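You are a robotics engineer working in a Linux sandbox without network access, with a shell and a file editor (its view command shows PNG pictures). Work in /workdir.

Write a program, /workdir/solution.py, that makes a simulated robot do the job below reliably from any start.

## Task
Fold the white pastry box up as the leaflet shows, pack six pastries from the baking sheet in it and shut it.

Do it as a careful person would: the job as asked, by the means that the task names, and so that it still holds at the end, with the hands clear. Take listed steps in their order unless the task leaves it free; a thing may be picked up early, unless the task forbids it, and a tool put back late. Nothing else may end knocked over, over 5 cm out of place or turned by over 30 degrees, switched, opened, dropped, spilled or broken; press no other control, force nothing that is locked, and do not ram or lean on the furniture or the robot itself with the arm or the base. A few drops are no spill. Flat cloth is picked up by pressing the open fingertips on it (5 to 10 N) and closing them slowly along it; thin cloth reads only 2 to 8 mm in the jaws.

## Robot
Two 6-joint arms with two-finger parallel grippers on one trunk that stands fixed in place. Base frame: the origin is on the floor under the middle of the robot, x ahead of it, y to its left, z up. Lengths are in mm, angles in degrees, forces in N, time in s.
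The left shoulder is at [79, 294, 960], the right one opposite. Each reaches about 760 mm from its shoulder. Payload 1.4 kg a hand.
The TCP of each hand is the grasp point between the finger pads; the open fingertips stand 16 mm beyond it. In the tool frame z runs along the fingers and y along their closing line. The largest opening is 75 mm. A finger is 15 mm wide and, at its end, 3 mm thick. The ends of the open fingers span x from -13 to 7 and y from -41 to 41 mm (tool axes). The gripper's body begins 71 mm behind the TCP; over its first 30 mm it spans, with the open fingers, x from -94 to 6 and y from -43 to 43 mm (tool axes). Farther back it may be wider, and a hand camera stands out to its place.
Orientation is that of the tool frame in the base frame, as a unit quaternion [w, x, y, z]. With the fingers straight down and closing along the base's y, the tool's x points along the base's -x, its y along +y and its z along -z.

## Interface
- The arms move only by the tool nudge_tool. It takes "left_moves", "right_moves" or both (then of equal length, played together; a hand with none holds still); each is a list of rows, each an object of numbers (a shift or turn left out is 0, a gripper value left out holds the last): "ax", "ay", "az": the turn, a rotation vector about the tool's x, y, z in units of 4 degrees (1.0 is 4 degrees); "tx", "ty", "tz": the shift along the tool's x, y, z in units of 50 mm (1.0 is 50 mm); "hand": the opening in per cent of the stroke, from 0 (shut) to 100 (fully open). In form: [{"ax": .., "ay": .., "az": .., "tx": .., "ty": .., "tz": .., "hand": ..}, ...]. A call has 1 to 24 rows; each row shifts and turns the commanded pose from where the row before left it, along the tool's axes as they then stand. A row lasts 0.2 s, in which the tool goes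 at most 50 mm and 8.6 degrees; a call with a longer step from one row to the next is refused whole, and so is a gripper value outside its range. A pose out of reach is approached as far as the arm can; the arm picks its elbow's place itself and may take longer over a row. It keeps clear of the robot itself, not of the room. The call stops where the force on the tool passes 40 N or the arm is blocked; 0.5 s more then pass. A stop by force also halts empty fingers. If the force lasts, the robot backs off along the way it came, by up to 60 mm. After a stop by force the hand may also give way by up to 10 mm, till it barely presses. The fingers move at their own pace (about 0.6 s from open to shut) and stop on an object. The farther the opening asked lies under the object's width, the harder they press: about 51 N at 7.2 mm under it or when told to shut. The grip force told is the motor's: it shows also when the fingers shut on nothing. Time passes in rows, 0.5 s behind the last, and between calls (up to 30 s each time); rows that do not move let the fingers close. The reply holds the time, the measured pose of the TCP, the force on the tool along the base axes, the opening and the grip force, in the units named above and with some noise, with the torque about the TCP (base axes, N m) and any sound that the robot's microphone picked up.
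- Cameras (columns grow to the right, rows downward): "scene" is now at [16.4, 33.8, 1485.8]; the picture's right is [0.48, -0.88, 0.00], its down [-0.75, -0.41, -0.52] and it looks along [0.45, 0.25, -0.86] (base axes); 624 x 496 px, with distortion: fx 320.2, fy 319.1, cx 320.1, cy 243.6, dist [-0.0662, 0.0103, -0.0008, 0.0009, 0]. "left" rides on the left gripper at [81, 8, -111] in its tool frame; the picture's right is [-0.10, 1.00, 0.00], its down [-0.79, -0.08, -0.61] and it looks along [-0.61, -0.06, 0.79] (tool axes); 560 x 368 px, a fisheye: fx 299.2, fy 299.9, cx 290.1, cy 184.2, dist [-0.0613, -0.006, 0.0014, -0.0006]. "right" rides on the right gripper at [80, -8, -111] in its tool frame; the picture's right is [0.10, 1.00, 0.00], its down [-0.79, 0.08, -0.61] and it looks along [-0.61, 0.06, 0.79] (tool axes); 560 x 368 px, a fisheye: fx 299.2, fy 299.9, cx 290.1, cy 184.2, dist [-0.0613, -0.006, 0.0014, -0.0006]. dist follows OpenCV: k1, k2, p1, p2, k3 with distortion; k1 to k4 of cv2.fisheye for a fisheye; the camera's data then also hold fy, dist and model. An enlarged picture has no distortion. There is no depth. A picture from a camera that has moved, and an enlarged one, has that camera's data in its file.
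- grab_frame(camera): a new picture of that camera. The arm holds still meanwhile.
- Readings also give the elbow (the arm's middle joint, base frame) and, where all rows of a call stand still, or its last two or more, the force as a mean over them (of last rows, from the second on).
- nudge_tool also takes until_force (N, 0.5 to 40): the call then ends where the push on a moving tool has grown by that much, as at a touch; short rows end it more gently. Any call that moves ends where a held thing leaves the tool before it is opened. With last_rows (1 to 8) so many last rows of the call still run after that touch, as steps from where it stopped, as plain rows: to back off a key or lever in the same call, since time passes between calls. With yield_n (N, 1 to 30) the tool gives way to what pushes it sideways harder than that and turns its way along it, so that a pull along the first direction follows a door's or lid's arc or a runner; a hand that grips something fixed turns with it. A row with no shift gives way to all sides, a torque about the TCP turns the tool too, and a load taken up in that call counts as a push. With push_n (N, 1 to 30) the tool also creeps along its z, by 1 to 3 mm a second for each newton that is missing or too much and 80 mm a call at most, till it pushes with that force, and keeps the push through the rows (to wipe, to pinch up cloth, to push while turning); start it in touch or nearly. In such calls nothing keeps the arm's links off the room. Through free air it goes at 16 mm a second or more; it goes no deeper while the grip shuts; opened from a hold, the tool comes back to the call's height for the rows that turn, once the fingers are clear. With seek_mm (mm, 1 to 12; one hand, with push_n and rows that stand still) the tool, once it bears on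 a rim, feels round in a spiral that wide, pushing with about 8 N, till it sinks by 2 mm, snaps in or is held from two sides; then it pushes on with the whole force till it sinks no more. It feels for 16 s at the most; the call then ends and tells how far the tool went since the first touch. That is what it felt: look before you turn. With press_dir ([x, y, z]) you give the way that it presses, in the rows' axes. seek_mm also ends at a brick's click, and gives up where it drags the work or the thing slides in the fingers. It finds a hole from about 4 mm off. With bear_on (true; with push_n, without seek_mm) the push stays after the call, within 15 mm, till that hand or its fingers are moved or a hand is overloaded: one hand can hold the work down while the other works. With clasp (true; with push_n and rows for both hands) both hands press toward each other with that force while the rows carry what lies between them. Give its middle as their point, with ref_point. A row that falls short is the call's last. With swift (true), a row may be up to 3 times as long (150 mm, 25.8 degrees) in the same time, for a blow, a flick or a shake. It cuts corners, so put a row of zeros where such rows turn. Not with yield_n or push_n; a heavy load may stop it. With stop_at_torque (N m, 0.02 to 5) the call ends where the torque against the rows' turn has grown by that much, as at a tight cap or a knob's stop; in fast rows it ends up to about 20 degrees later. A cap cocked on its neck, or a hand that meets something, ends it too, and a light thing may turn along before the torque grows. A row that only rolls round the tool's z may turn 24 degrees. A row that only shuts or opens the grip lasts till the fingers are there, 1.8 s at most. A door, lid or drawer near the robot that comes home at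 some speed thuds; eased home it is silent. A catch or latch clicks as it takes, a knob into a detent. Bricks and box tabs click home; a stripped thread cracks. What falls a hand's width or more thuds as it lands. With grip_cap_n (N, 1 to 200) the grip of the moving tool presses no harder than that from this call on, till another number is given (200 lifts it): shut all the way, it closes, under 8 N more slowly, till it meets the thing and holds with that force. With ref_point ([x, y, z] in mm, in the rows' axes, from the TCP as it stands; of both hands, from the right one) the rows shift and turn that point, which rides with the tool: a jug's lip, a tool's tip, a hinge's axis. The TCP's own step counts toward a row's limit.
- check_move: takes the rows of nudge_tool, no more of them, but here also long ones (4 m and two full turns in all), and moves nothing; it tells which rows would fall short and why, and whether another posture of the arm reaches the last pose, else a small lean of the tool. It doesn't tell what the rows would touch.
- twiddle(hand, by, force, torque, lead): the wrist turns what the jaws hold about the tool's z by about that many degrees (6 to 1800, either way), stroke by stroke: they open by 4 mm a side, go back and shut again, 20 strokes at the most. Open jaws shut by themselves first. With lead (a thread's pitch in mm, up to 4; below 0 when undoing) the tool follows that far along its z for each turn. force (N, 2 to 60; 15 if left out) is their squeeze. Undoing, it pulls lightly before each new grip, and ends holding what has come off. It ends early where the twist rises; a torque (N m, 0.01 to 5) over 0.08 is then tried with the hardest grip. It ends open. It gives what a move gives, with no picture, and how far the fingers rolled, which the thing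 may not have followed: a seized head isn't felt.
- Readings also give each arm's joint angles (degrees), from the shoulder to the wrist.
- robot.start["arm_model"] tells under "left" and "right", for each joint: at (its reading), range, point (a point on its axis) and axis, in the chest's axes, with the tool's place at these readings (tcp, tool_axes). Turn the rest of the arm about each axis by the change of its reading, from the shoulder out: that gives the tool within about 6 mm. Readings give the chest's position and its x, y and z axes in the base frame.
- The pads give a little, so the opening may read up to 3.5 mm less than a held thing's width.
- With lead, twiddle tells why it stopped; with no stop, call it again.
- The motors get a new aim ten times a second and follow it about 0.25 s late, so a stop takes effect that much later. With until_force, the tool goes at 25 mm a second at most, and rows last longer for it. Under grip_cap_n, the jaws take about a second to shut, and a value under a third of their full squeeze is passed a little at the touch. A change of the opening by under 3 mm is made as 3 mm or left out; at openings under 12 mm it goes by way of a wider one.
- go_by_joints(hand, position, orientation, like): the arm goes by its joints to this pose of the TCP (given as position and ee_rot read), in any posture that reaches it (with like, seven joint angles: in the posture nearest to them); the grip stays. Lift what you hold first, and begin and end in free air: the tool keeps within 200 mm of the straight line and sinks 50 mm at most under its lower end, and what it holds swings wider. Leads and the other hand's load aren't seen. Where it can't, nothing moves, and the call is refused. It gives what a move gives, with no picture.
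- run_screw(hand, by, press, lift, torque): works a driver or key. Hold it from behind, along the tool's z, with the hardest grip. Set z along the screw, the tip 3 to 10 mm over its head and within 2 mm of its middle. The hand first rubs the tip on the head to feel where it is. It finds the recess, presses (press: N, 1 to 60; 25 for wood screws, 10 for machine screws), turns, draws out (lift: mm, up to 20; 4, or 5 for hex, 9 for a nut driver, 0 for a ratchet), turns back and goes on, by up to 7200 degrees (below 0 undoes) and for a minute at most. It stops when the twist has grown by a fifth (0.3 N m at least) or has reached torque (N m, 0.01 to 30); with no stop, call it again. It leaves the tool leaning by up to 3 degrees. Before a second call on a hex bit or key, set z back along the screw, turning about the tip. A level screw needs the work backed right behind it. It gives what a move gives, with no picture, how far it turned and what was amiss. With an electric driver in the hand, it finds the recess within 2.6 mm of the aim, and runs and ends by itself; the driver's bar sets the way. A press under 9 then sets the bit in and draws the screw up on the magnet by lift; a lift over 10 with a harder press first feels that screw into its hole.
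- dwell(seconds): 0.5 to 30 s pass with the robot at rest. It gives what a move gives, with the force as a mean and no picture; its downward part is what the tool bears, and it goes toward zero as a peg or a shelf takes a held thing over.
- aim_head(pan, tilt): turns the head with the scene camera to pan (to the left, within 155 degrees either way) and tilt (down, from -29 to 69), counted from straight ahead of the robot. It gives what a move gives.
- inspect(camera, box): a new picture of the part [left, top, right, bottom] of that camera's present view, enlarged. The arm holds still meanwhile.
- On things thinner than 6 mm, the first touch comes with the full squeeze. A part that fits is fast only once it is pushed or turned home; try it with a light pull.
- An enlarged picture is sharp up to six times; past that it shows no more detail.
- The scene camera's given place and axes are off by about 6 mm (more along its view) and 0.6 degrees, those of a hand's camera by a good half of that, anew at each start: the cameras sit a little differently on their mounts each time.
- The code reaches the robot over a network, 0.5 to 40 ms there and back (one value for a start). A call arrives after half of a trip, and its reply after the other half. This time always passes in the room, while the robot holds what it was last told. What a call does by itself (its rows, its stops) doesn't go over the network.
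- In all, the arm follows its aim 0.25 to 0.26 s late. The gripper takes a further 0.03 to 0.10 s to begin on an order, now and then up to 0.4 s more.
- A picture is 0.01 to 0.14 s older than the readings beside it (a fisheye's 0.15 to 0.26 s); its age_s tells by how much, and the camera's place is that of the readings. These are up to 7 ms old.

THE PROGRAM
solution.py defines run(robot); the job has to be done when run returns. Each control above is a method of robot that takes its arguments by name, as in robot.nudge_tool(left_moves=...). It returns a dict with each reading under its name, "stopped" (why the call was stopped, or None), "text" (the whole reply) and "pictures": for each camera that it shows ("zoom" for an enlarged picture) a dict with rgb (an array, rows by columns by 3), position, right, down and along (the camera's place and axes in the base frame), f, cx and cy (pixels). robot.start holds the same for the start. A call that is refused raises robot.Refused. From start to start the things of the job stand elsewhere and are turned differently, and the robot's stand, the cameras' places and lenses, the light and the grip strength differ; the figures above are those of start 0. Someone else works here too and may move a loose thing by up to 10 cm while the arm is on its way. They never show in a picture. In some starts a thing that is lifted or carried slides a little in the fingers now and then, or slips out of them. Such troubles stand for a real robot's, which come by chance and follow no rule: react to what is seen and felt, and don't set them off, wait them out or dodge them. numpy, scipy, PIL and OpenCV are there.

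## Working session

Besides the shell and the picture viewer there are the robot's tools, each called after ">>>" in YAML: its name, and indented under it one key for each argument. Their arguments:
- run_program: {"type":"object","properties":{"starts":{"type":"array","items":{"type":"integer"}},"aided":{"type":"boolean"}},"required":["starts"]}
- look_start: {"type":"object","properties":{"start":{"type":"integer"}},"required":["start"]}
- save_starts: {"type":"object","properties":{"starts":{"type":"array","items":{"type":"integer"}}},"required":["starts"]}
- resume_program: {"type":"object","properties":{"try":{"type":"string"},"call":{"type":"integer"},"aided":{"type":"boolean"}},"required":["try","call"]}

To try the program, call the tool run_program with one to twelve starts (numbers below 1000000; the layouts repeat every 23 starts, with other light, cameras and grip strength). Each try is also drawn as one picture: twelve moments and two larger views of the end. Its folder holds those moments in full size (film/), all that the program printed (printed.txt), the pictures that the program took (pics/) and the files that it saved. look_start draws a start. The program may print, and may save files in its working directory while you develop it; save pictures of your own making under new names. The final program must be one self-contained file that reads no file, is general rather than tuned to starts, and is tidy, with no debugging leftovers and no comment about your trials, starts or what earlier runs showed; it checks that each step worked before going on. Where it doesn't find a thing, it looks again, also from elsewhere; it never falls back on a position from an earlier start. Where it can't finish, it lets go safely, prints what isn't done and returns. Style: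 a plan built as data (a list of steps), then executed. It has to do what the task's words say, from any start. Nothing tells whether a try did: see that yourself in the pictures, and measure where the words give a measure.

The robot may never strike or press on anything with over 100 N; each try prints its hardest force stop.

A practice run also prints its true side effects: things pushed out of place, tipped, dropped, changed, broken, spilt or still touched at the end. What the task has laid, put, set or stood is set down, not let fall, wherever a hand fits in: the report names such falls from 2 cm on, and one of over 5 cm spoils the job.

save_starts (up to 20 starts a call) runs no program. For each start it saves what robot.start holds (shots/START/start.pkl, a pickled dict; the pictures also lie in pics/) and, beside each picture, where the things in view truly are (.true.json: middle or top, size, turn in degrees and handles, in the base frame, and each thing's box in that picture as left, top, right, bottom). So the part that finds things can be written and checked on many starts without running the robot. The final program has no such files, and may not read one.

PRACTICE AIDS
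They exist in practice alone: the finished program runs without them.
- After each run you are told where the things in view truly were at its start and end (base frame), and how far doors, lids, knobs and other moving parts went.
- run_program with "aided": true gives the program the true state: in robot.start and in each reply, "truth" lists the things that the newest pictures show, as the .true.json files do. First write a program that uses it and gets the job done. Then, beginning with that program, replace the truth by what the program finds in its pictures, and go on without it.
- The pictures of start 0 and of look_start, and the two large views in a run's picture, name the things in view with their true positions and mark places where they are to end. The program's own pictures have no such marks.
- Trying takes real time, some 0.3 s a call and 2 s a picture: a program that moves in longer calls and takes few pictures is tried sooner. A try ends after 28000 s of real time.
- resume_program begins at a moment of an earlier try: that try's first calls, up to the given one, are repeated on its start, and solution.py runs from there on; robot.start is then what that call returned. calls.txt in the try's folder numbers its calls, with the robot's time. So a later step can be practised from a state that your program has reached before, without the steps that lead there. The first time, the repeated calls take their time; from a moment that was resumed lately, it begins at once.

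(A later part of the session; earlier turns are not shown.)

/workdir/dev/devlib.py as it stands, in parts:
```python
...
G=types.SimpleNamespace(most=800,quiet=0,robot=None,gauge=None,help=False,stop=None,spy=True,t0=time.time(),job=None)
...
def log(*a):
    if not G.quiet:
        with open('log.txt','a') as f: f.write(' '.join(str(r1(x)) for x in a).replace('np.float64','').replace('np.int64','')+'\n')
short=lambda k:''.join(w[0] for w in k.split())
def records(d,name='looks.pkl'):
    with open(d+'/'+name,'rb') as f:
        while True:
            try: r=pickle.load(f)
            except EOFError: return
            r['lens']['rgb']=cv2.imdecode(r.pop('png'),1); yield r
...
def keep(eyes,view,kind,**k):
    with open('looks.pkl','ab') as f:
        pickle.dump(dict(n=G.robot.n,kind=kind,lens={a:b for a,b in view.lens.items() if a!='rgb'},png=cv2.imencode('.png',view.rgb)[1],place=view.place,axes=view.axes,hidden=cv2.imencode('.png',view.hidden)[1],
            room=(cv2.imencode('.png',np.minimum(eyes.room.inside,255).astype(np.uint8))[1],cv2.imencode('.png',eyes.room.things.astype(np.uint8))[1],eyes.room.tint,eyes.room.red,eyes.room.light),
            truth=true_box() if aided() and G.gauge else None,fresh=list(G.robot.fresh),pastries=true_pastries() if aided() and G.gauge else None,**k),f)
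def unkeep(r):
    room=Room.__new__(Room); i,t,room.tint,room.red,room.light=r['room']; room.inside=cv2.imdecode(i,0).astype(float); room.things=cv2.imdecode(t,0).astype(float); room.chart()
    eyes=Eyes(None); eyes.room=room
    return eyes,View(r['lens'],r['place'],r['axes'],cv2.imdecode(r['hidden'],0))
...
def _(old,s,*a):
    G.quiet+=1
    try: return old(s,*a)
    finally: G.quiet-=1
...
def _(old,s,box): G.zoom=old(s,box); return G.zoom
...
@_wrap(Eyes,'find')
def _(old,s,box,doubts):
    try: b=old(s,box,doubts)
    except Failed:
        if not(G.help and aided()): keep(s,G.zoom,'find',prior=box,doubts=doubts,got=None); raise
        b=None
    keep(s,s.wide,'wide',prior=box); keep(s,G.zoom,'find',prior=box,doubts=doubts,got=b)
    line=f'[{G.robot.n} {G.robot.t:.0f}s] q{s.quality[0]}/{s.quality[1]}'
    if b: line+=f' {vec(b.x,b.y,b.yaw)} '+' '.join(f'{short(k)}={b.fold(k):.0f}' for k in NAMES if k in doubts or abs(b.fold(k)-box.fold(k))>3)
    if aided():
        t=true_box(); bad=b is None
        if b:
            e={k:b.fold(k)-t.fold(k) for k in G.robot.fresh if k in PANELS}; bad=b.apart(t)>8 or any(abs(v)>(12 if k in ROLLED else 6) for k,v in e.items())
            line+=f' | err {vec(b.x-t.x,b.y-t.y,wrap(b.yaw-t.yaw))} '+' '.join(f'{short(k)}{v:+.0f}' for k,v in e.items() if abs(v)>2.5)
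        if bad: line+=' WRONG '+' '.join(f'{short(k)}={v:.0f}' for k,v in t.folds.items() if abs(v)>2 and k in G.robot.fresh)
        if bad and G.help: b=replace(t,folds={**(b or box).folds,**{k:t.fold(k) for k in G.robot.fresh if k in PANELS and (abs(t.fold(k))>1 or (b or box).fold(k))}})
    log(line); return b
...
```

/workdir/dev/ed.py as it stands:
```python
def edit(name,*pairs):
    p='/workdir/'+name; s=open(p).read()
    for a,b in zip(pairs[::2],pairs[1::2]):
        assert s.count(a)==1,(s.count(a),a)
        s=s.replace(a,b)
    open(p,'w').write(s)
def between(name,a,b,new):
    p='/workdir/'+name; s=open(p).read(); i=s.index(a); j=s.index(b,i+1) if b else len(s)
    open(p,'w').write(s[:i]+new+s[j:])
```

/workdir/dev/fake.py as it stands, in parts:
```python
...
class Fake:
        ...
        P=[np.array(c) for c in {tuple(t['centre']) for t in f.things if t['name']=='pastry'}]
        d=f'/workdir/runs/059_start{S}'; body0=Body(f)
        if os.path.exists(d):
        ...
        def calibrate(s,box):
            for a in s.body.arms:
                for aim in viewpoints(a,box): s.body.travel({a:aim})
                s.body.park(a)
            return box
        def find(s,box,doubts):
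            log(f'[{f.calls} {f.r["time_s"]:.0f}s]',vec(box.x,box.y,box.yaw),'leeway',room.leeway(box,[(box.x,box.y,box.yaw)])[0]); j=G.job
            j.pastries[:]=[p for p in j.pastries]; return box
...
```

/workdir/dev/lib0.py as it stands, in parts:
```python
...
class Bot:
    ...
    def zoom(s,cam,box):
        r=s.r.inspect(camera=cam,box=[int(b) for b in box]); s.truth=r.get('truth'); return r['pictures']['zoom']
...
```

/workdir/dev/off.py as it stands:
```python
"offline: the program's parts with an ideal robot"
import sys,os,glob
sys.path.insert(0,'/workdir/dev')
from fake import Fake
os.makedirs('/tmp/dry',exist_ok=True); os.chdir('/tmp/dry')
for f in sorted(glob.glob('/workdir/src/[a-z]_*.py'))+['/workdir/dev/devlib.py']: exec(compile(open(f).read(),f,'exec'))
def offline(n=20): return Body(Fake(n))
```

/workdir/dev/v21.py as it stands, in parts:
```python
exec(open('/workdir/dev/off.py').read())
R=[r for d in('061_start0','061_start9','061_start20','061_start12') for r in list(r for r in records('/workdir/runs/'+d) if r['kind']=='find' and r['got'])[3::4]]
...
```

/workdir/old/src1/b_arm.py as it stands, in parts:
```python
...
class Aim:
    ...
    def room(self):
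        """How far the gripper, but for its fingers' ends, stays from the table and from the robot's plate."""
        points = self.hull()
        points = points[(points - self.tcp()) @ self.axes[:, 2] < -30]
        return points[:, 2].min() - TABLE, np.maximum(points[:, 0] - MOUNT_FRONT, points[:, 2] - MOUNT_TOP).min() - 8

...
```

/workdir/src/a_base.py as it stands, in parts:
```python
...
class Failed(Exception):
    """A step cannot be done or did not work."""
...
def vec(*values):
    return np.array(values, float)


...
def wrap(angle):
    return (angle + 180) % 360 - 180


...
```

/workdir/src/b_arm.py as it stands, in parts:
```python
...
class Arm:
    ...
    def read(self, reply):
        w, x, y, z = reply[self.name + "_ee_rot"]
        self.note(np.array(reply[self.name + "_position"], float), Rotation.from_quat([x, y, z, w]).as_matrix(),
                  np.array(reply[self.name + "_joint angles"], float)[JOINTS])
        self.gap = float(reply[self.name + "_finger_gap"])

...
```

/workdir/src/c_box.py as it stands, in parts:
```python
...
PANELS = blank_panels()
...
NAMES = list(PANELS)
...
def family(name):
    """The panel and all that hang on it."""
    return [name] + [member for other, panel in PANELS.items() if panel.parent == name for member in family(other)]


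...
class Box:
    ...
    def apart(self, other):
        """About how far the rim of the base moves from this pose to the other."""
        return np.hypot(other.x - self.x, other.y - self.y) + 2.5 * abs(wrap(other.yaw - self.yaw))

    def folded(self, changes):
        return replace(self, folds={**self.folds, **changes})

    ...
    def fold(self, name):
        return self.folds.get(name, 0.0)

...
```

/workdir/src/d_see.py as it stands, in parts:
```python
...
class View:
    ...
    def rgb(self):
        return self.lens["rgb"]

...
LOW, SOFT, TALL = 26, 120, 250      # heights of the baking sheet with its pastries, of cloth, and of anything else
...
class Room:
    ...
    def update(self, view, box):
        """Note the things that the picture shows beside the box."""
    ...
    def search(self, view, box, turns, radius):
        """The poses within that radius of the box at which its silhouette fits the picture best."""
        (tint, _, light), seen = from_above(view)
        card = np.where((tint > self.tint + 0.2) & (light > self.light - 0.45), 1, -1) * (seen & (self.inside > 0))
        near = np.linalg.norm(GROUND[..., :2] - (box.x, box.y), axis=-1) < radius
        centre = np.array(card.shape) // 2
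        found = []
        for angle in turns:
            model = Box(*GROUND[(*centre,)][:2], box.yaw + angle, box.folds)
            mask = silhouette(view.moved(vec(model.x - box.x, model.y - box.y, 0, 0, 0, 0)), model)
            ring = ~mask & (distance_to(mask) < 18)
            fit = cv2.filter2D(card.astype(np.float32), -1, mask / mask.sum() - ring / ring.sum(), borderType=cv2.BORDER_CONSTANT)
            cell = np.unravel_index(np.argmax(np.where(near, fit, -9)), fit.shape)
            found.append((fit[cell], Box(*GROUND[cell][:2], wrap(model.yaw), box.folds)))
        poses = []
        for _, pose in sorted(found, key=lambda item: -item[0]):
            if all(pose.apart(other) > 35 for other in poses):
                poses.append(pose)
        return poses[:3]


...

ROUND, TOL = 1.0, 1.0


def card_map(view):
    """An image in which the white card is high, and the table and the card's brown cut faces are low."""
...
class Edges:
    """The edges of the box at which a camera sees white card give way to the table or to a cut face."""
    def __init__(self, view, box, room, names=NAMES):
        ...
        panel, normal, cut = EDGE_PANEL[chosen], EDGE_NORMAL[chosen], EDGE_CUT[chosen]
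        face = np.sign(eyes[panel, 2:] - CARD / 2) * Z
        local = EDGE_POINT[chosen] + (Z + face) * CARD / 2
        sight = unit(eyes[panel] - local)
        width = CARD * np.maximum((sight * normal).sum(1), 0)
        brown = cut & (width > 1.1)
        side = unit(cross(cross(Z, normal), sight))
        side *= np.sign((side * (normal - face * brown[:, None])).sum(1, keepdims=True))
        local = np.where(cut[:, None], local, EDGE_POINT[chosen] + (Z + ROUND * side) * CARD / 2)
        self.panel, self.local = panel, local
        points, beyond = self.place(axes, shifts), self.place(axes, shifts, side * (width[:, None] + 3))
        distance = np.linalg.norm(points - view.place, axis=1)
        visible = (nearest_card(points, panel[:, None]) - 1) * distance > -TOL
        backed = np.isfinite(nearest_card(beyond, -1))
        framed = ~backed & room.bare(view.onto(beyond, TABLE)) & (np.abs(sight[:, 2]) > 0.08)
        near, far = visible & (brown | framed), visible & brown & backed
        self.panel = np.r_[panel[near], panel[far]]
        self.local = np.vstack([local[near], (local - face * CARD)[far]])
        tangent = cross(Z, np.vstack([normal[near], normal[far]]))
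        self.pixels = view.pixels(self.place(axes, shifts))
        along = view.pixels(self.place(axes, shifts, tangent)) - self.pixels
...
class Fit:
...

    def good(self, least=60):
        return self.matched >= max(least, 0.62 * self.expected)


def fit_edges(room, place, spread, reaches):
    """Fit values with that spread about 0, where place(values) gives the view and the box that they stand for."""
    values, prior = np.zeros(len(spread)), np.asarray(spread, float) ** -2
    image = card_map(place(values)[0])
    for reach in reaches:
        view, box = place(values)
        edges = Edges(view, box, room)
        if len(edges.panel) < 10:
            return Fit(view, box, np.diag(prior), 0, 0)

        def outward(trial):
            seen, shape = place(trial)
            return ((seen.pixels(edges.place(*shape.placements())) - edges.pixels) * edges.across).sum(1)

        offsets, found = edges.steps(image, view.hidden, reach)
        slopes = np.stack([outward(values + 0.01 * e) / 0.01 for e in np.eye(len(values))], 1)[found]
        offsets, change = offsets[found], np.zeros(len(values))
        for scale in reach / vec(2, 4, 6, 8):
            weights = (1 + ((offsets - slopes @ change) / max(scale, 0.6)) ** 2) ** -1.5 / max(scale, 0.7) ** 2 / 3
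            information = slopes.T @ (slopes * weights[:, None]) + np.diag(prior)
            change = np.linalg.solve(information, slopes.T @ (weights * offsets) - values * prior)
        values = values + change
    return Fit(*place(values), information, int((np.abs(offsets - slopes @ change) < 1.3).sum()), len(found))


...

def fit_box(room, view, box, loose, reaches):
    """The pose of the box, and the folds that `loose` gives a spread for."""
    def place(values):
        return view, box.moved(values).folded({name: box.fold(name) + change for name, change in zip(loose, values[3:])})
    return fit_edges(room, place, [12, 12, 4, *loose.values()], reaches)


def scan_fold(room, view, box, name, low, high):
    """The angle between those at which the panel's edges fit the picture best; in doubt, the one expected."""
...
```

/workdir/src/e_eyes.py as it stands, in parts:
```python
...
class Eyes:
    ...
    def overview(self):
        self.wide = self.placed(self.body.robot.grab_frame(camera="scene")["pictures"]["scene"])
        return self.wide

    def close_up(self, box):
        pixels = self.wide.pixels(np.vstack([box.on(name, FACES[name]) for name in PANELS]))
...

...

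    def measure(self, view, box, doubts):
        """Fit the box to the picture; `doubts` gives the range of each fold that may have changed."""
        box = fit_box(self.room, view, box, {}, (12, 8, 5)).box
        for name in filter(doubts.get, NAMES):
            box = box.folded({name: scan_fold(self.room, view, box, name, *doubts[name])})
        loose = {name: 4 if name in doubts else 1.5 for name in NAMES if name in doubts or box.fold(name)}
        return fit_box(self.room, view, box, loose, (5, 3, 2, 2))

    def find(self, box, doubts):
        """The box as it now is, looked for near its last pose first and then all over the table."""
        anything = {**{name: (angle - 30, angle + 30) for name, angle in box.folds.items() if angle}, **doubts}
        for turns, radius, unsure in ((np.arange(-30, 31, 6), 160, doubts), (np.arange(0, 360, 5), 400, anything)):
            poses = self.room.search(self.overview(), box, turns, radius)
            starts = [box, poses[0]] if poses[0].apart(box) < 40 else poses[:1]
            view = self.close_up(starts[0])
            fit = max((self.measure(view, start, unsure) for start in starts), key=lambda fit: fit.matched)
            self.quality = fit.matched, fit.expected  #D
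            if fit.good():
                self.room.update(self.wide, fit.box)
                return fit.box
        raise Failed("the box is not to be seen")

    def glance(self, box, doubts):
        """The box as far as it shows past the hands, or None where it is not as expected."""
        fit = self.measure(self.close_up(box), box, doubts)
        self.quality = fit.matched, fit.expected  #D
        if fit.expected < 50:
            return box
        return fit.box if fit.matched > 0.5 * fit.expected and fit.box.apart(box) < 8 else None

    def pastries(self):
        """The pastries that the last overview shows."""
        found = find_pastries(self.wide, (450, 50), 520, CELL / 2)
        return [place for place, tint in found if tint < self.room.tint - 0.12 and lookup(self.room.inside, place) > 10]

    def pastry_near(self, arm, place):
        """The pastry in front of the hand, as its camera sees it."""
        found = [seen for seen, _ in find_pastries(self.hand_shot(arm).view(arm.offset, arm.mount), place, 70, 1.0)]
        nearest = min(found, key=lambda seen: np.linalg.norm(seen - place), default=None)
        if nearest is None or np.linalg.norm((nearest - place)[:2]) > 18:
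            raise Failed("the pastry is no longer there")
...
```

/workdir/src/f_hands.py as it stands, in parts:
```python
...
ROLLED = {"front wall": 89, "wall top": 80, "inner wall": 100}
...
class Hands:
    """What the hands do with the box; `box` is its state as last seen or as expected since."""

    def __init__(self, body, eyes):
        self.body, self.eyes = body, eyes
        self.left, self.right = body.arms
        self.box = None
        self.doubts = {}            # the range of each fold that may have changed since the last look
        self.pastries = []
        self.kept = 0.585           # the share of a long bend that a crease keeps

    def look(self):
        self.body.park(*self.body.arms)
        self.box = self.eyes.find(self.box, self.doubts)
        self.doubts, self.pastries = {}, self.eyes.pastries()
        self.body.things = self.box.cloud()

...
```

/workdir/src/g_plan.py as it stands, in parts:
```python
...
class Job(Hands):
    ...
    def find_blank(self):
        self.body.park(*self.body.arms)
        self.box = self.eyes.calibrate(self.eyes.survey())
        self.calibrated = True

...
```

```bash
cd /workdir; tail -42 runs/062_*/solution.py | cut -c1-260; W=170 dev/lg 061_20 11 14 | head -70
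```

```text
    p=old(s,arm,place); t=min(true_pastries(),key=lambda t:np.linalg.norm(t-p),default=None) if aided() else None
    log('    hand sees',(p-place)[:2],'' if t is None else ('true',t-place)); return p
def checkpoint(job,number):
    b=job.body; r,rep,w=b.robot,b.reply,job.eyes.wide; b.robot=None; b.reply={'text':'','stopped':None}
    pickle.dump((job,G.gauge,r.n,r.truth),open(f'ck_{number}.pkl','wb')); b.robot,b.reply=r,rep
def run(robot,resume=None):
    G.robot=robot=Counted(robot); first=0; steps=plan()
    if resume:
        job,G.gauge,robot.n,robot.truth=pickle.load(open(resume,'rb')); job.body.robot=robot; job.body.reply=robot.start; first=int(resume.split('_')[-1][:-4])
    else: body=Body(robot); job=Job(body,Eyes(body))
    G.job=job
    try:
        for number,step in list(enumerate(steps))[first:G.stop]:
            if not DRY: checkpoint(job,number)
            log(f'== {number} {step.text} (call {robot.n})')
            if not carry_out(job,step): log('NOT DONE',step.text); print('Not done:',step.text); break
        else: log('ALL DONE'); print('all done')
    except Exception: log(traceback.format_exc()); raise
    log(f'end {robot.t:.0f}s real {time.time()-G.t0:.0f}s')
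# ---- launch

def run(robot):
    G.robot=robot=Counted(robot); body=Body(robot); L,R=body.arms
    def show(t):
        log(t,*[(a.name,np.round(a.told-a.slack-a.q,2).tolist(),a.miss()) for a in body.arms])
    def rest(): body.move({a:[a.aim] for a in body.arms},rest=1)
    def sync(a):
        tcp,axes=a.chain(a.told)[:2]; x,y,z,w=Rotation.from_matrix(axes).as_quat()
        r=robot.go_by_joints(hand=a.name,position=list(map(float,tcp)),orientation=[float(w),float(x),float(y),float(z)],like=[float(v) for v in body.reply[a.name+"_joint angles"]]); body.take(r); log(r["stopped"],r["text"][:150].replace("\n"," "))
    body.park(L,R); show("park"); rest(); show("rest")
    for k in range(2):
        body.travel({L:Aim(vec(400,300-100*k,860),downward(40*k,10),0),R:Aim(vec(480,-100-100*k,900),downward(30-50*k,20),0)}); show("out"); body.park(L,R); show("park")
    sync(L); sync(R); show("sync"); 
    body.travel({L:Aim(vec(400,300,860),downward(0,10),0),R:Aim(vec(480,-100,900),downward(30,20),0)}); show("out"); body.park(L,R); show("park")
    p=Aim(vec(400,200,743),downward(0,10),0,force=-Z*15); q=Aim(vec(440,60,743),downward(40,40),0,force=-Z*12)
    body.travel({L:above(p),R:above(q)}); body.go(L,p.idle(),p,pace=10); show("left presses"); body.go(R,q.idle(),q,pace=10); show("both")
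    try: body.go(R,replace(q,force=-Z*33),pace=10,rest=8)
    except Stopped as e: log(e)
    show("after"); body.go(L,L.over(p,900)); body.go(R,R.over(q,860)); body.park(L,R); show("park")
    sync(L); sync(R); show("sync")
    body.travel({L:Aim(vec(400,300,860),downward(0,10),0),R:Aim(vec(480,-100,900),downward(30,20),0)}); show("out"); body.park(L,R); show("park")

== 11 roll the inner wall in till its tabs click (call 339)
 pose [420. 250. 15.] margin 12.0 of 1
 take ('right side', 43.1, 1, 0, 0=14.0), 89)
 pinch 2.3 [ 1.4 -5.6 1. ] [0.2 0.2 0.3]
[352 664s] q362/424 [422.6 253.8 14.6] rs=87 | err [ 0.9 -0.1 -0. ] 
 pose [422.6 253.8 14.6] here margin 15.0 of 1
 roll (-30, -55, 1)
 hold (12, -70, -90, (30, 35)) [ 0.8 -4.7 -1.7] F [ -0.6 1. -16.8]
 gain 1.0 miss [ 0. 10.5 7.6] F [ 0.1 0.6 -0.1] gap 61.9 62 fw=45 wt=0 iw=0
 gain 0.7 miss [-3.5 11. 5.1] F [-0.2 0.8 -0.3] gap 62.1 62 fw=59 wt=1 iw=0
 gain 0.6 miss [-4.3 5.9 10.3] F [ 1.7 4.1 -4.1] gap 62.1 62 fw=61 wt=1 iw=0
 gain 0.9 miss [-26. -1. -30.5] F [-0.8 -0.5 1.9] gap 61.9 62 fw=52 wt=1 iw=1
 gain 0.6 miss [-24.3 -11.1 -29. ] F [ 0.6 0.5 -0.8] gap 61.9 62 fw=52 wt=1 iw=1
 gain 0.6 miss [-24.5 -11.8 -17. ] F [ 2.1 2.3 -6.2] gap 61.8 62 fw=52 wt=1 iw=1
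 gain 0.6 miss [-22.7 -20.1 -15.6] F [ 2.5 3.8 -9.3] gap 42.2 42.3 fw=55 wt=1 iw=1
 gain 0.6 miss [-25.2 -17.7 -9.8] F [ 3.2 3.5 -9.9] gap 31.2 28.7 fw=60 wt=5 iw=5
 gain 0.6 miss [-23.5 -14. -4.9] F [ 3.5 2.6 -6.8] gap 19.9 21.3 fw=71 wt=6 iw=5
 gain 0.6 miss [-21.3 -5.2 -0.4] F [ 3.8 1.5 -4. ] gap 8.9 9.7 fw=89 wt=1 iw=0
 squeezed 5.5 fw=90 wt=-0 iw=-0
 pressed 25 5.5 [-4.3 5.2 2.1] fw=90 wt=-1 iw=-0
 pressed 14 5.9 [-5.1 4. 0.9] fw=90 wt=-1 iw=-0
 pressed 10 5.9 [-5.1 4. 0.9] fw=90 wt=-1 iw=-0
[396 714s] q298/452 [423.4 253.1 15.4] ls=83 fw=95 wt=72 iw=99 | err [ 0.8 -0.3 0.1] 
== 12 raise the back wall and the lid (call 396)
 pose [420. 300. -7.] margin 12.0 of 1
 take ('right side', 43.1, -1, -42, 0=14.0), 89)
 pinch 2.3 [ 3.4 -3.3 0.6] [ 0.1 0.3 -0.8]
[409 735s] q331/479 [423.7 299.6 -6.8] rs=87 | err [ 0.9 -0.9 0.1] 
 pose [423.7 299.6 -6.8] here margin 15.0 of 1
 tip (38, 'left side')
 glance (47, 118) None true [-1. 0.7 -0.2 0. -0. ]
 pinch 2.1 [ 3.7 -1.9 2.1] [ 0.6 1.2 -2.9]
[424 757s] q331/473 [429.2 298.8 -6.9] ls=87 bw=17 | err [ 0.6 -0.7 -0.2] 
== 13 fold the lid's flap in (call 424)
 pose [460. 350. 15.] margin 12.0 of 2
 take ('left side', 43.1, 1, 0, 0=14.0), 89)
 glance (98, 214) None true [-0.7 0.5 0.2 17.7 -0.1]
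 pinch 2.1 [ 6.2 -3.9 2.9] [ 0.6 1.1 -4.1]
[437 779s] q338/485 [467.9 345.5 14.2] ls=87 bw=14 | err [ 1.3 -0.3 -0. ] 
 pose [467.9 345.5 14.2] here margin 15.0 of 1
 take ('lid flap', 35.1, -1, 0, 35=12), 36)
 pinch 2.5 [ 5.4 -6.5 3.4] [-1.6 0.9 0. ]
 bent 104.2 [ 0.8 -1. -4. ] [-1.2 0.7 -5.5]
[451 811s] q333/474 [468.8 344.2 14. ] bw=16 lf=56 | err [ 1. -0.5 0.3] 
== 14 fold the lid's right wing in (call 451)
 pose [380. 410. -80.] margin -1.0 of 25
FAILED fold the lid's right wing in there is no place for the box at which the hands can do this
[453 811s] q334/478 [468.9 344.4 14. ] | err [ 1.1 -0.4 0.3] 
 pose [380. 410. -80.] margin -1.0 of 25
FAILED fold the lid's right wing in there is no place for the box at which the hands can do this
[455 811s] q330/477 [468.9 344.4 14. ] | err [ 1.1 -0.4 0.3] 
 pose [380. 410. -80.] margin -1.0 of 25
FAILED fold the lid's right wing in there is no place for the box at which the hands can do this
[457 811s] q333/478 [468.9 344.4 14. ] | err [ 1.1 -0.3 0.3] 
 pose [380. 410. -80.] margin -1.0 of 25
FAILED fold the lid's right wing in there is no place for the box at which the hands can do this
[459 811s] q332/479 [468.9 344.4 14. ] | err [ 1.1 -0.3 0.3] 
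 pose [380. 410. -80.] margin -1.0 of 25
FAILED fold the lid's right wing in there is no place for the box at which the hands can do this
[461 811s] q332/478 [468.9 344.4 14. ] | err [ 1.1 -0.4 0.3] 
NOT DONE fold the lid's right wing in
end 811s real 1138s
```

```bash
cd /workdir; ls pics | head -20; ls dev | tr '\n' ' '; ls runs | head -8 | tr '\n' ' '; ls runs/001*/pics | head -30 | tr '\n' ' '
```

```text
calfit.pkl devlib.py e1.py e2.py e3.py ed.py f1.py f10.py f11.py f12.py f13.py f14.py f2.py f3.py f4.py f5.py f6.py f7.py f8.py f9.py fake.py lg lib0.py mk mont.py off.py sp.py um.py v1.py v10.py v11.py v12.py v13.py v14.py v15.py v16.py v17.py v18.py v19.py v2.py v20.py v21.py v3.py v4.py v5.py v6.py v7.py v8.py v9.py vis0.py x1.py x2.py x3.py x4.py x5.py x6.py x7.py xc.py xr.py 002_start1 004_start0 005_start14 006_start14 007_start14 008_start14 009_start14 010_start14 ls: cannot access 'runs/001*/pics': No such file or directory
```

```bash
cd /workdir; ls runs/002*/pics runs/004*/pics | head -40 | tr '\n' ' '; find . -iname '*leaf*' | head
```

```text
runs/002_start1/pics: 000_left.json 000_left.png 000_right.json 000_right.png 000_scene.json 000_scene.png  runs/004_start0/pics: 000_left.json 000_left.png 000_right.json 000_right.png 000_scene.json 000_scene.png 002_scene.json 002_scene.png 003_zoom.json 003_zoom.png 004_zoom.json 004_zoom.png 005_zoom.json 005_zoom.png 006_zoom.json 006_zoom.png 007_zoom.json 007_zoom.png 008_zoom.json 008_zoom.png 009_zoom.json 009_zoom.png 010_zoom.json 010_zoom.png 011_zoom.json 011_zoom.png 012_zoom.json 012_zoom.png 013_zoom.json 013_zoom.png 
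```

```bash
cd /workdir; python3 -c "
import cv2,glob,numpy as np
ims=[cv2.resize(cv2.imread(f),(310,246)) for f in sorted(glob.glob('runs/004_start0/pics/*zoom.png'))[:12]]
ims+= [ims[0]*0]*(12-len(ims))
cv2.imwrite('/tmp/m.png',np.vstack([np.hstack(ims[i*4:i*4+4]) for i in range(3)]))"
```

```text
(no output)
```

View /tmp/m.png

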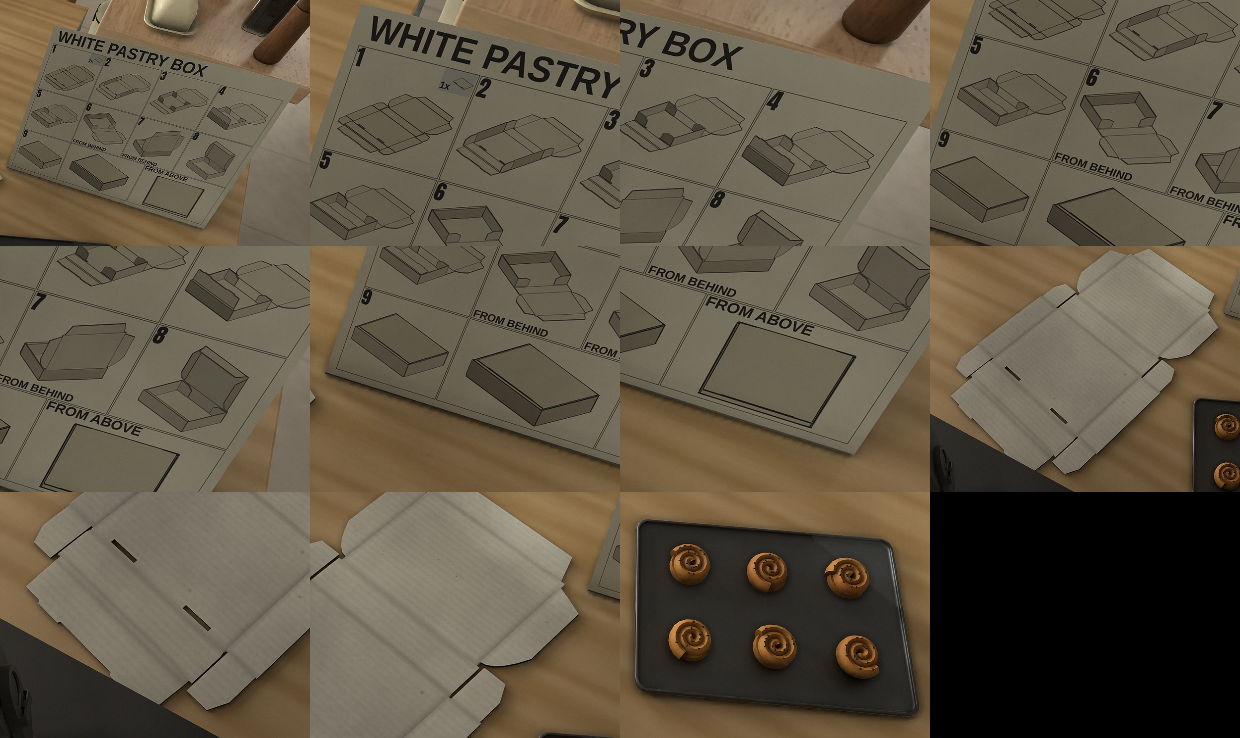

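```bash
cd /workdir; cp -r src old/src2; cat > /tmp/e.py <<'EOF'
exec(open('/workdir/dev/ed.py').read())
edit('src/d_see.py',
'ROUND, TOL = 1.0, 1.0\n\n\n','',
'(Z + ROUND * side)','(Z + side / 2)',
'* distance > -TOL','* distance > -0.7',
'''    def good(self, least=60):
        return self.matched >= max(least, 0.62 * self.expected)
''','''    def good(self, least=60, share=0.65):
        return self.matched >= max(least, share * self.expected)

    def merit(self):
        return self.matched - 0.5 * self.expected
''',
'def fit_edges(room, place, spread, reaches):','def fit_edges(room, place, spread, reaches, names=NAMES):',
'edges = Edges(view, box, room)\n','edges = Edges(view, box, room, names)\n',
'def fit_box(room, view, box, loose, reaches):','def fit_box(room, view, box, loose, reaches, names=NAMES):',
'[12, 12, 4, *loose.values()], reaches)','[12, 12, 4, *loose.values()], reaches, names)',
)
between('src/e_eyes.py','    def measure(self','    def pastries(self','''    def measure(self, view, box, doubts):
        """Fit the box to the picture; `doubts` gives the range of each fold that may have changed."""
        sure = [name for name in NAMES if not any(name in family(other) for other in doubts)]
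        first = fit_box(self.room, view, box, {}, (12, 8, 5), sure)
        box = first.box if first.good(70, 0.5) else fit_box(self.room, view, box, {}, (12, 8, 5)).box
        for name in filter(doubts.get, NAMES):
            box = box.folded({name: scan_fold(self.room, view, box, name, *doubts[name])})
        loose = {name: 4 if name in doubts else 1.5 for name in NAMES if name in doubts or box.fold(name)}
        return fit_box(self.room, view, box, loose, (5, 3, 2, 2))

    def best_fit(self, shapes, doubts, turns, radius):
        """The best fit that starts from one of the shapes, where it should lie or where its silhouette is found."""
        fits = []
        for shape in shapes:
            found = self.room.search(self.wide, shape, turns, radius)[0]
            if not fits or found.apart(fits[0].box) > 60:
                view = self.close_up(shape if found.apart(shape) < 40 else found)
            for start in [shape, found] if found.apart(shape) < 40 else [found]:
                fits.append(self.measure(view, start, doubts))
                if fits[-1].good(150, 0.9):
                    return fits[-1]
        return max(fits, key=Fit.merit)

    def find(self, last, box, doubts):
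        """The box as it now is, given how it last showed and how it should be by now; looked for nearby, then everywhere."""
        changes = {name: box.fold(name) - last.fold(name) for name in doubts}
        shares = (0, 0.5, 1) if max(map(abs, changes.values()), default=0) > 20 else (0,)
        shapes = [box.folded({name: box.fold(name) - share * change for name, change in changes.items()}) for share in shares]
        anything = {**{name: (angle - 30, angle + 30) for name, angle in box.folds.items() if angle}, **doubts}
        for turns, radius, unsure in ((np.arange(-30, 31, 6), 160, doubts), (np.arange(0, 360, 5), 400, anything)):
            self.overview()
            fit = self.best_fit(shapes, unsure, turns, radius)
            self.quality = fit.matched, fit.expected  #D
            if fit.good():
                self.room.update(self.wide, fit.box)
                return fit.box
        raise Failed("the box is not to be seen")

    def glance(self, box, doubts):
        """The box as far as it shows past the hands, or None where it is not as expected."""
        fit = self.measure(self.close_up(box), box, doubts)
        self.quality = fit.matched, fit.expected  #D
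        if fit.expected < 50:
            return box
        return fit.box if fit.good(0, 0.5) and fit.box.apart(box) < 8 else None

''')
edit('src/f_hands.py',
'        self.box = None\n','        self.box = self.seen = None\n',
'self.box = self.eyes.find(self.box, self.doubts)','self.box = self.seen = self.eyes.find(self.seen, self.box, self.doubts)',
'''`box` is its state as last seen or as expected since."""''','''`seen` is its state at the last look, `box` its state as expected since."""''')
edit('src/g_plan.py','self.box = self.eyes.calibrate(','self.box = self.seen = self.eyes.calibrate(')
edit('dev/devlib.py',"""def _(old,s,box,doubts):
    try: b=old(s,box,doubts)""","""def _(old,s,last,box,doubts):
    try: b=old(s,last,box,doubts)""",
"keep(s,G.zoom,'find',prior=box,doubts=doubts,got=None); raise","keep(s,s.wide,'wide',prior=box); keep(s,G.zoom,'find',last=last,prior=box,doubts=doubts,got=None); log('  lost',s.quality); raise",
"keep(s,G.zoom,'find',prior=box,doubts=doubts,got=b)\n    line","keep(s,G.zoom,'find',last=last,prior=box,doubts=doubts,got=b)\n    line")
edit('dev/fake.py','def find(s,box,doubts):','def find(s,last,box,doubts):')
EOF
python3 /tmp/e.py
cat > dev/v22.py <<'EOF'
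"replay all finds of runs with the present tracker"
exec(open('/workdir/dev/off.py').read())
import time
for d in sys.argv[1:]:
    d='/workdir/runs/'+d.replace('_','_start'); R=list(records(d)); last=None; worst=[]
    for i,r in enumerate(R):
        if r['kind']!='find': continue
        if R[i-1]['kind']!='wide': continue
        eyes,view=unkeep(r); wide=unkeep(R[i-1])[1]; eyes.overview=lambda:wide; eyes.wide=wide; eyes.close_up=lambda b:view
        t=r['truth']; prior=r['prior']; doubts=dict(r['doubts']); L=r.get('last') or last or prior; t0=time.time()
        if 'back wall' in doubts and 'lid' not in doubts: doubts['lid']=(prior.fold('lid')-3,prior.fold('lid')+12)
        try: b=eyes.find(L,prior,doubts)
        except Failed: b=None
        line=f"{r['n']} {time.time()-t0:.1f}s q{eyes.quality[0]}/{eyes.quality[1]}={eyes.quality[0]/max(eyes.quality[1],1):.2f}"
        bad=b is None
        if b and t:
            e={k:b.fold(k)-t.fold(k) for k in r['fresh'] if k in PANELS}; bad=b.apart(t)>5 or any(abs(v)>(12 if k in ROLLED else 4) for k,v in e.items())
            line+=f' err {vec(b.x-t.x,b.y-t.y,wrap(b.yaw-t.yaw))} '+' '.join(f'{short(k)}{v:+.0f}' for k,v in e.items() if abs(v)>2.5)
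        if b: worst.append((eyes.quality[0]/eyes.quality[1],time.time()-t0))
        if bad or eyes.quality[0]<.8*eyes.quality[1]: print(line,'BAD' if bad else '',' '.join(f'{short(k)}={b.fold(k):.0f}' for k in doubts) if b else '',flush=True)
        last=r['got'] or t or last
    print(d,len(worst),np.round(np.percentile([w[0] for w in worst],(0,10,50))*100),'time',np.percentile([w[1] for w in worst],(50,100)))
EOF
(OMP_NUM_THREADS=1 python3 dev/v22.py 061_0 061_12 > /tmp/a.txt 2>&1 & OMP_NUM_THREADS=1 python3 dev/v22.py 061_20 061_9 > /tmp/b.txt 2>&1; wait); cat /tmp/a.txt /tmp/b.txt
```

```text
Traceback (most recent call last):
  File "/workdir/dev/v22.py", line 12, in <module>
    try: b=eyes.find(L,prior,doubts)
           ~~~~~~~~~^^^^^^^^^^^^^^^^
  File "/workdir/dev/devlib.py", line 66, in <lambda>
    old=getattr(cls,name); setattr(cls,name,lambda s,*a,**k:f(old,s,*a,**k))
                                                            ~^^^^^^^^^^^^^^
  File "/workdir/dev/devlib.py", line 91, in _
    keep(s,s.wide,'wide',prior=box); keep(s,G.zoom,'find',last=last,prior=box,doubts=doubts,got=b)
    ~~~~^^^^^^^^^^^^^^^^^^^^^^^^^^^
  File "/workdir/dev/devlib.py", line 53, in keep
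    pickle.dump(dict(n=G.robot.n,kind=kind,lens={a:b for a,b in view.lens.items() if a!='rgb'},png=cv2.imencode('.png',view.rgb)[1],place=view.place,axes=view.axes,hidden=cv2.imencode('.png',view.hidden)[1],
                       ^^^^^^^^^
AttributeError: 'NoneType' object has no attribute 'n'
Traceback (most recent call last):
  File "/workdir/dev/v22.py", line 12, in <module>
    try: b=eyes.find(L,prior,doubts)
           ~~~~~~~~~^^^^^^^^^^^^^^^^
  File "/workdir/dev/devlib.py", line 66, in <lambda>
    old=getattr(cls,name); setattr(cls,name,lambda s,*a,**k:f(old,s,*a,**k))
                                                            ~^^^^^^^^^^^^^^
  File "/workdir/dev/devlib.py", line 91, in _
    keep(s,s.wide,'wide',prior=box); keep(s,G.zoom,'find',last=last,prior=box,doubts=doubts,got=b)
    ~~~~^^^^^^^^^^^^^^^^^^^^^^^^^^^
  File "/workdir/dev/devlib.py", line 53, in keep
    pickle.dump(dict(n=G.robot.n,kind=kind,lens={a:b for a,b in view.lens.items() if a!='rgb'},png=cv2.imencode('.png',view.rgb)[1],place=view.place,axes=view.axes,hidden=cv2.imencode('.png',view.hidden)[1],
                       ^^^^^^^^^
AttributeError: 'NoneType' object has no attribute 'n'
```

```bash
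cd /workdir; python3 - <<'EOF'
exec(open('/workdir/dev/ed.py').read())
edit('dev/devlib.py','old=getattr(cls,name); setattr','old=getattr(cls,name); setattr(cls,"raw_"+name,old); setattr')
edit('dev/v22.py','eyes.find(L','eyes.raw_find(L')
EOF
(OMP_NUM_THREADS=1 python3 dev/v22.py 061_0 061_12 > /tmp/a.txt 2>&1 & OMP_NUM_THREADS=1 python3 dev/v22.py 061_20 061_9 > /tmp/b.txt 2>&1; wait); cat /tmp/a.txt /tmp/b.txt
```

```text
412 1.7s q307/403=0.76 err [ 0.  -0.9 -0.3]   bw=17 ls=89 l=-0
495 3.9s q397/464=0.86 err [-0.5 -0.6 -0.1] lfe-5 wt+11 BAD llw=92 bw=15 l=-1
555 5.7s q230/453=0.51 BAD 
570 5.5s q365/483=0.76 err [-0.1 -0.3 -0.2] llw-7 BAD bw=41 ls=89 l=4
752 15.0s q49/53=0.92 BAD 
/workdir/runs/061_start0 43 [76. 82. 92.] time [0.4 6.1]
/workdir/runs/061_start12 16 [92. 93. 95.] time [0.2 0.4]
/workdir/runs/061_start20 31 [81. 82. 96.] time [0.4 3.5]
463 0.5s q271/347=0.78 err [-0.5 -0.6  0.6] wt+10 fw+3  rs=88
531 0.5s q371/464=0.80 err [ 0.6 -1.1  0. ]   ls=89
/workdir/runs/061_start9 37 [78. 82. 95.] time [0.4 6.6]
```

```bash
cd /workdir; cat > dev/v23.py <<'EOF'
exec(open('/workdir/dev/off.py').read())
d='/workdir/runs/'+sys.argv[1].replace('_','_start'); R=list(records(d)); ims=[]
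for n in map(int,sys.argv[2:]):
    i=[k for k,r in enumerate(R) if r['kind']=='find' and r['n']==n][0]; r=R[i]
    eyes,view=unkeep(r); wide=unkeep(R[i-1])[1]; t=r['truth']; p=r['prior']
    print(n,'prior',vec(p.x,p.y,p.yaw),{short(k):round(v) for k,v in p.folds.items()},r['doubts']); print('true',vec(t.x,t.y,t.yaw),{short(k):round(v) for k,v in t.folds.items()})
    print([vec(b.x,b.y,b.yaw) for b in eyes.room.search(wide,p,np.arange(-30,31,6),160)])
    f=eyes.measure(view,replace(t,folds={**p.folds,**{k:t.fold(k) for k in r['fresh'] if k in PANELS}}),{}); print(f.matched,f.expected)
    im=view.rgb.copy(); e=Edges(view,f.box,eyes.room)
    for q in e.pixels: cv2.circle(im,tuple(map(int,q)),1,(255,0,0),-1)
    ims.append(np.hstack([cv2.resize(wide.rgb,(624,496)),cv2.resize(im,(624,496))]))
cv2.imwrite('/tmp/m.png',np.vstack(ims)[...,::-1])
EOF
python3 dev/v23.py 061_0 555 752
```

```text
555 prior [426.3 276.2  -5.6] {'rs': 89, 'ls': 88, 'lfe': 85, 'lbe': 88, 'rfe': 86, 'rbe': 88, 'fw': 90, 'wt': 89, 'iw': 99, 'bw': 51, 'lf': 58, 'rlw': 91, 'llw': 94, 'l': 7} {'back wall': (24.7, 72.8), 'left side': (78, 100)}
true [429.  252.2  -5. ] {'rs': 89, 'rfe': 90, 'rbe': 88, 'fw': 89, 'bw': 29, 'wt': 79, 'iw': 100, 'rlw': 91, 'lfe': 90, 'ls': 88, 'lbe': 88, 'l': 6, 'lf': 58, 'llw': 94}
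[array([428. , 272. ,   0.4]), array([400. , 272. , -11.6]), array([432. , 252. ,   6.4])]
413 464
752 prior [429.9 239.1  26.8] {'rs': 88, 'ls': 87, 'lfe': 86, 'lbe': 88, 'rfe': 86, 'rbe': 88, 'fw': 89, 'wt': 90, 'iw': 99, 'bw': 90, 'lf': 59, 'rlw': 92, 'llw': 101, 'l': 57} {'back wall': (np.float64(27.837895393548905), 98), 'lid': (np.float64(2.183461518361213), 100), 'lid flap': (np.float64(44.252671054339466), 100)}
true [368.2 438.2  73.8] {'rs': 89, 'rfe': 90, 'rbe': 89, 'fw': 89, 'bw': 48, 'wt': 79, 'iw': 100, 'rlw': 91, 'lfe': 90, 'ls': 88, 'lbe': 88, 'l': 31, 'lf': 59, 'llw': 101}
[array([364. , 384. ,  -3.2]), array([396. , 384. ,  56.8]), array([432. , 396. ,  44.8])]
0 0
```

View /tmp/m.png

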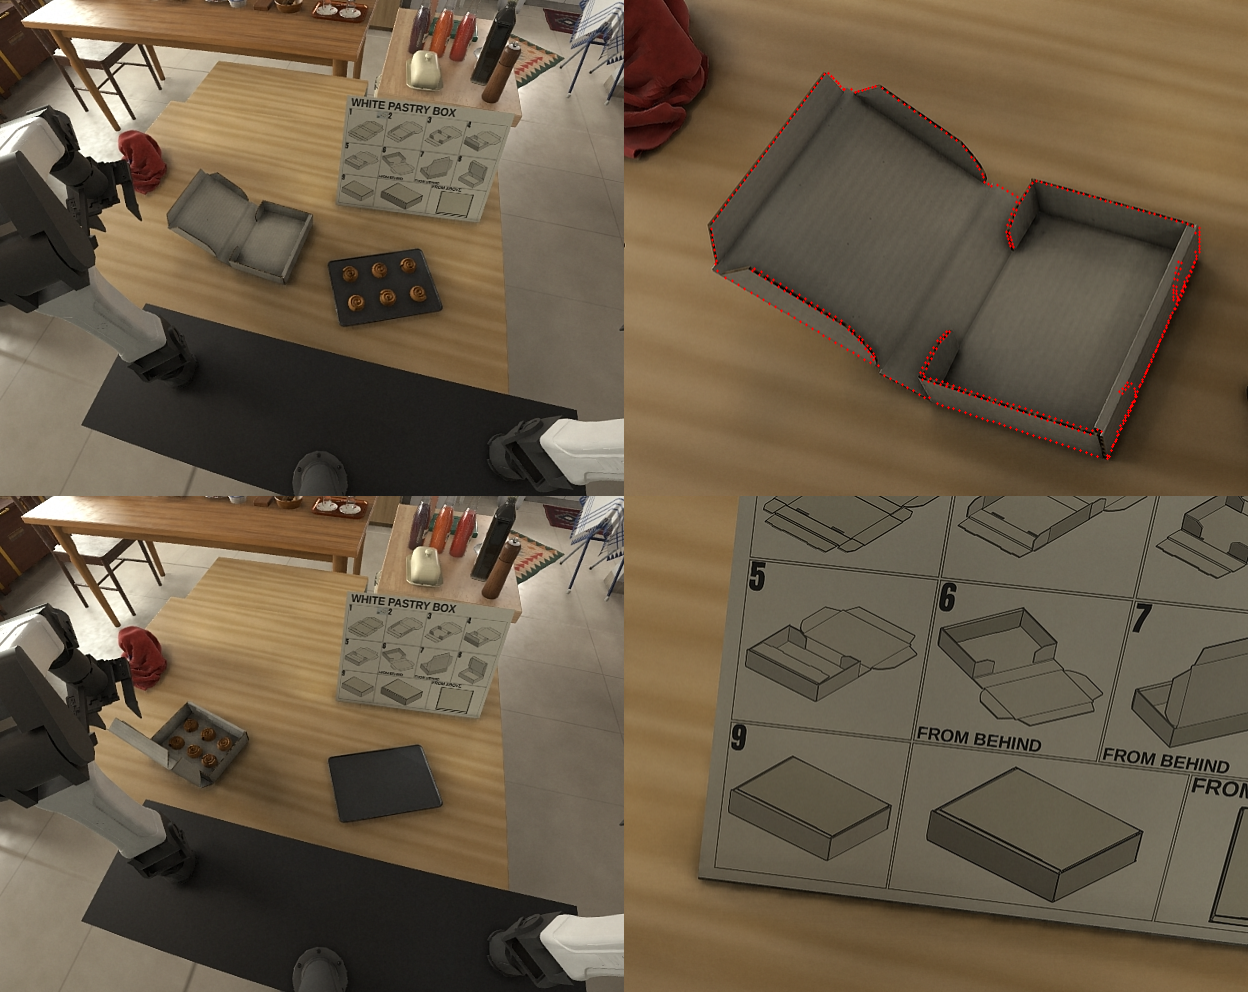

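```bash
cd /workdir; python3 - <<'EOF'
exec(open('/workdir/dev/ed.py').read())
edit('src/d_see.py',
"""        card = np.where((tint > self.tint + 0.2) & (light > self.light - 0.45), 1, -1) * (seen & (self.inside > 0))
""","""        telling = seen & (self.inside > 0) & (self.things < TALL) & (tint > self.tint - 0.15)
        card = np.where((tint > self.tint + 0.2) & (light > self.light - 0.45), 1, -1) * telling
""")
edit('src/e_eyes.py',"default=0) > 20 else","default=0) > 6 else")
EOF
cat > dev/v24.py <<'EOF'
exec(open('/workdir/dev/off.py').read())
d='/workdir/runs/061_start0'; R=list(records(d))
for n in (555,752,761):
    i=[k for k,r in enumerate(R) if r['kind']=='find' and r['n']==n][0]; r=R[i]
    eyes,view=unkeep(r); wide=unkeep(R[i-1])[1]; t=r['truth']; p=r['prior']; eyes.wide=wide
    print('true',vec(t.x,t.y,t.yaw,t.fold('back wall'),t.fold('lid')))
    for bw,l in ((90,57),(61,32),(33,7),(51,7),(43,7)):
        s=p.folded({'back wall':bw,'lid':l}); print(bw,l,[vec(b.x,b.y,b.yaw) for b in eyes.room.search(wide,s,np.arange(0,360,5),400)])
EOF
python3 dev/v24.py;  OMP_NUM_THREADS=1 python3 dev/v22.py 061_0
```

```text
true [429.  252.2  -5.   29.1   6.3]
90 57 [array([456. , 444. ,  69.4]), array([456. , 456. , 174.4]), array([480. , 488. ,  -5.6])]
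61 32 [array([456. , 408. , -10.6]), array([432. , 396. , -25.6]), array([444. , 384. ,  -0.6])]
33 7 [array([428. , 256. ,  -5.6]), array([396. , 260. , -15.6]), array([444. , 244. ,   4.4])]
51 7 [array([428. , 276. ,  -0.6]), array([396. , 268. , -10.6]), array([436. , 244. ,   9.4])]
43 7 [array([428. , 256. ,  -0.6]), array([400. , 264. , -10.6]), array([380. , 272. , -20.6])]
true [368.2 438.2  73.8  48.4  31.3]
90 57 [array([360. , 432. , -18.2]), array([344. , 444. ,  76.8]), array([356. , 436. , 161.8])]
61 32 [array([360. , 432. , 161.8]), array([348. , 428. , 151.8]), array([360. , 432. , 176.8])]
33 7 [array([384. , 496. , 156.8]), array([388. , 452. ,  61.8]), array([376. , 472. , 166.8])]
51 7 [array([400. , 440. ,  76.8]), array([376. , 476. , 156.8]), array([380. , 452. ,  66.8])]
43 7 [array([376. , 480. , 156.8]), array([384. , 452. ,  61.8]), array([432. , 432. ,  76.8])]
true [343.5 402.5  78.5  45.9  31.8]
90 57 [array([336. , 388. , -11.2]), array([332. , 388. , 163.8]), array([320. , 396. , 173.8])]
61 32 [array([336. , 388. , 168.8]), array([ 312. ,  408. , -106.2]), array([324. , 380. , 153.8])]
33 7 [array([344. , 428. , 168.8]), array([352. , 464. , 163.8]), array([332. , 440. , 178.8])]
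51 7 [array([344. , 424. , 168.8]), array([328. , 428. , 178.8]), array([336. , 424. , 153.8])]
43 7 [array([344. , 436. , 158.8]), array([344. , 424. , 168.8]), array([332. , 428. , 178.8])]
412 4.6s q307/403=0.76 err [ 0.  -0.9 -0.3]   bw=17 ls=89 l=-0
495 4.0s q397/464=0.86 err [-0.5 -0.6 -0.1] lfe-5 wt+11 BAD llw=92 bw=15 l=-1
570 5.3s q365/483=0.76 err [-0.1 -0.3 -0.2] llw-7 BAD bw=41 ls=89 l=4
752 13.9s q0/0=0.00 BAD 
/workdir/runs/061_start0 44 [76. 82. 91.] time [0.4 6.3]
```

```bash
cd /workdir; python3 - <<'EOF'
exec(open('/workdir/dev/ed.py').read())
edit('src/d_see.py','return poses[:3]','return poses')
between('src/e_eyes.py','    def best_fit(self','    def glance(self','''    def guesses(self, shapes, doubts):
        """Rounds of poses to fit from, with their doubts: where the box should lie, then its silhouettes nearby, then anywhere."""
        yield shapes, doubts
        anything = {**{name: (angle - 30, angle + 30) for name, angle in shapes[0].folds.items() if angle}, **doubts}
        for turns, radius, count, unsure in ((np.arange(-30, 31, 6), 160, 2, doubts), (np.arange(0, 360, 5), 400, 6, anything)):
            for poses in zip(*[self.room.search(self.wide, shape, turns, radius)[:count] for shape in shapes]):
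                yield poses, unsure

    def find(self, last, box, doubts):
        """The box as it now is, given how it last showed and how it should be by now."""
        changes = {name: box.fold(name) - last.fold(name) for name in doubts}
        shares = (0, 0.5, 1) if max(map(abs, changes.values()), default=0) > 6 else (0,)
        shapes = [box.folded({name: box.fold(name) - share * change for name, change in changes.items()}) for share in shares]
        self.overview()
        fits, framed = [], None
        for number, (poses, unsure) in enumerate(self.guesses(shapes, doubts)):
            for pose in poses:
                if framed is None or pose.apart(framed) > 50:
                    view, framed = self.close_up(pose), pose
                fits.append(self.measure(view, pose, unsure))
                if fits[-1].good(150, 0.9):
                    break
            fit = max(fits, key=Fit.merit)
            self.quality = fit.matched, fit.expected  #D
            if fit.good(100, 0.68 if number else 0.9):
                self.room.update(self.wide, fit.box)
                return fit.box
        raise Failed("the box is not to be seen")

''')
EOF
(OMP_NUM_THREADS=1 python3 dev/v22.py 061_0 061_12 > /tmp/a.txt 2>&1 & OMP_NUM_THREADS=1 python3 dev/v22.py 061_20 061_9 > /tmp/b.txt 2>&1; wait); cat /tmp/a.txt /tmp/b.txt
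```

```text
412 4.8s q307/403=0.76 err [ 0.  -0.9 -0.3]   bw=17 ls=89 l=-0
495 3.7s q397/464=0.86 err [-0.5 -0.6 -0.1] lfe-5 wt+11 BAD llw=92 bw=15 l=-1
570 5.3s q365/483=0.76 err [-0.1 -0.3 -0.2] llw-7 BAD bw=41 ls=89 l=4
752 60.2s q0/0=0.00 BAD 
/workdir/runs/061_start0 44 [76. 82. 91.] time [0.4 6.3]
/workdir/runs/061_start12 16 [92. 93. 95.] time [0.1 0.3]
/workdir/runs/061_start20 31 [81. 82. 96.] time [0.3 4.7]
463 0.5s q271/347=0.78 err [-0.5 -0.6  0.6] wt+10 fw+3  rs=88
531 0.5s q371/464=0.80 err [ 0.6 -1.1  0. ]   ls=89
/workdir/runs/061_start9 37 [78. 82. 95.] time [0.3 6.4]
```

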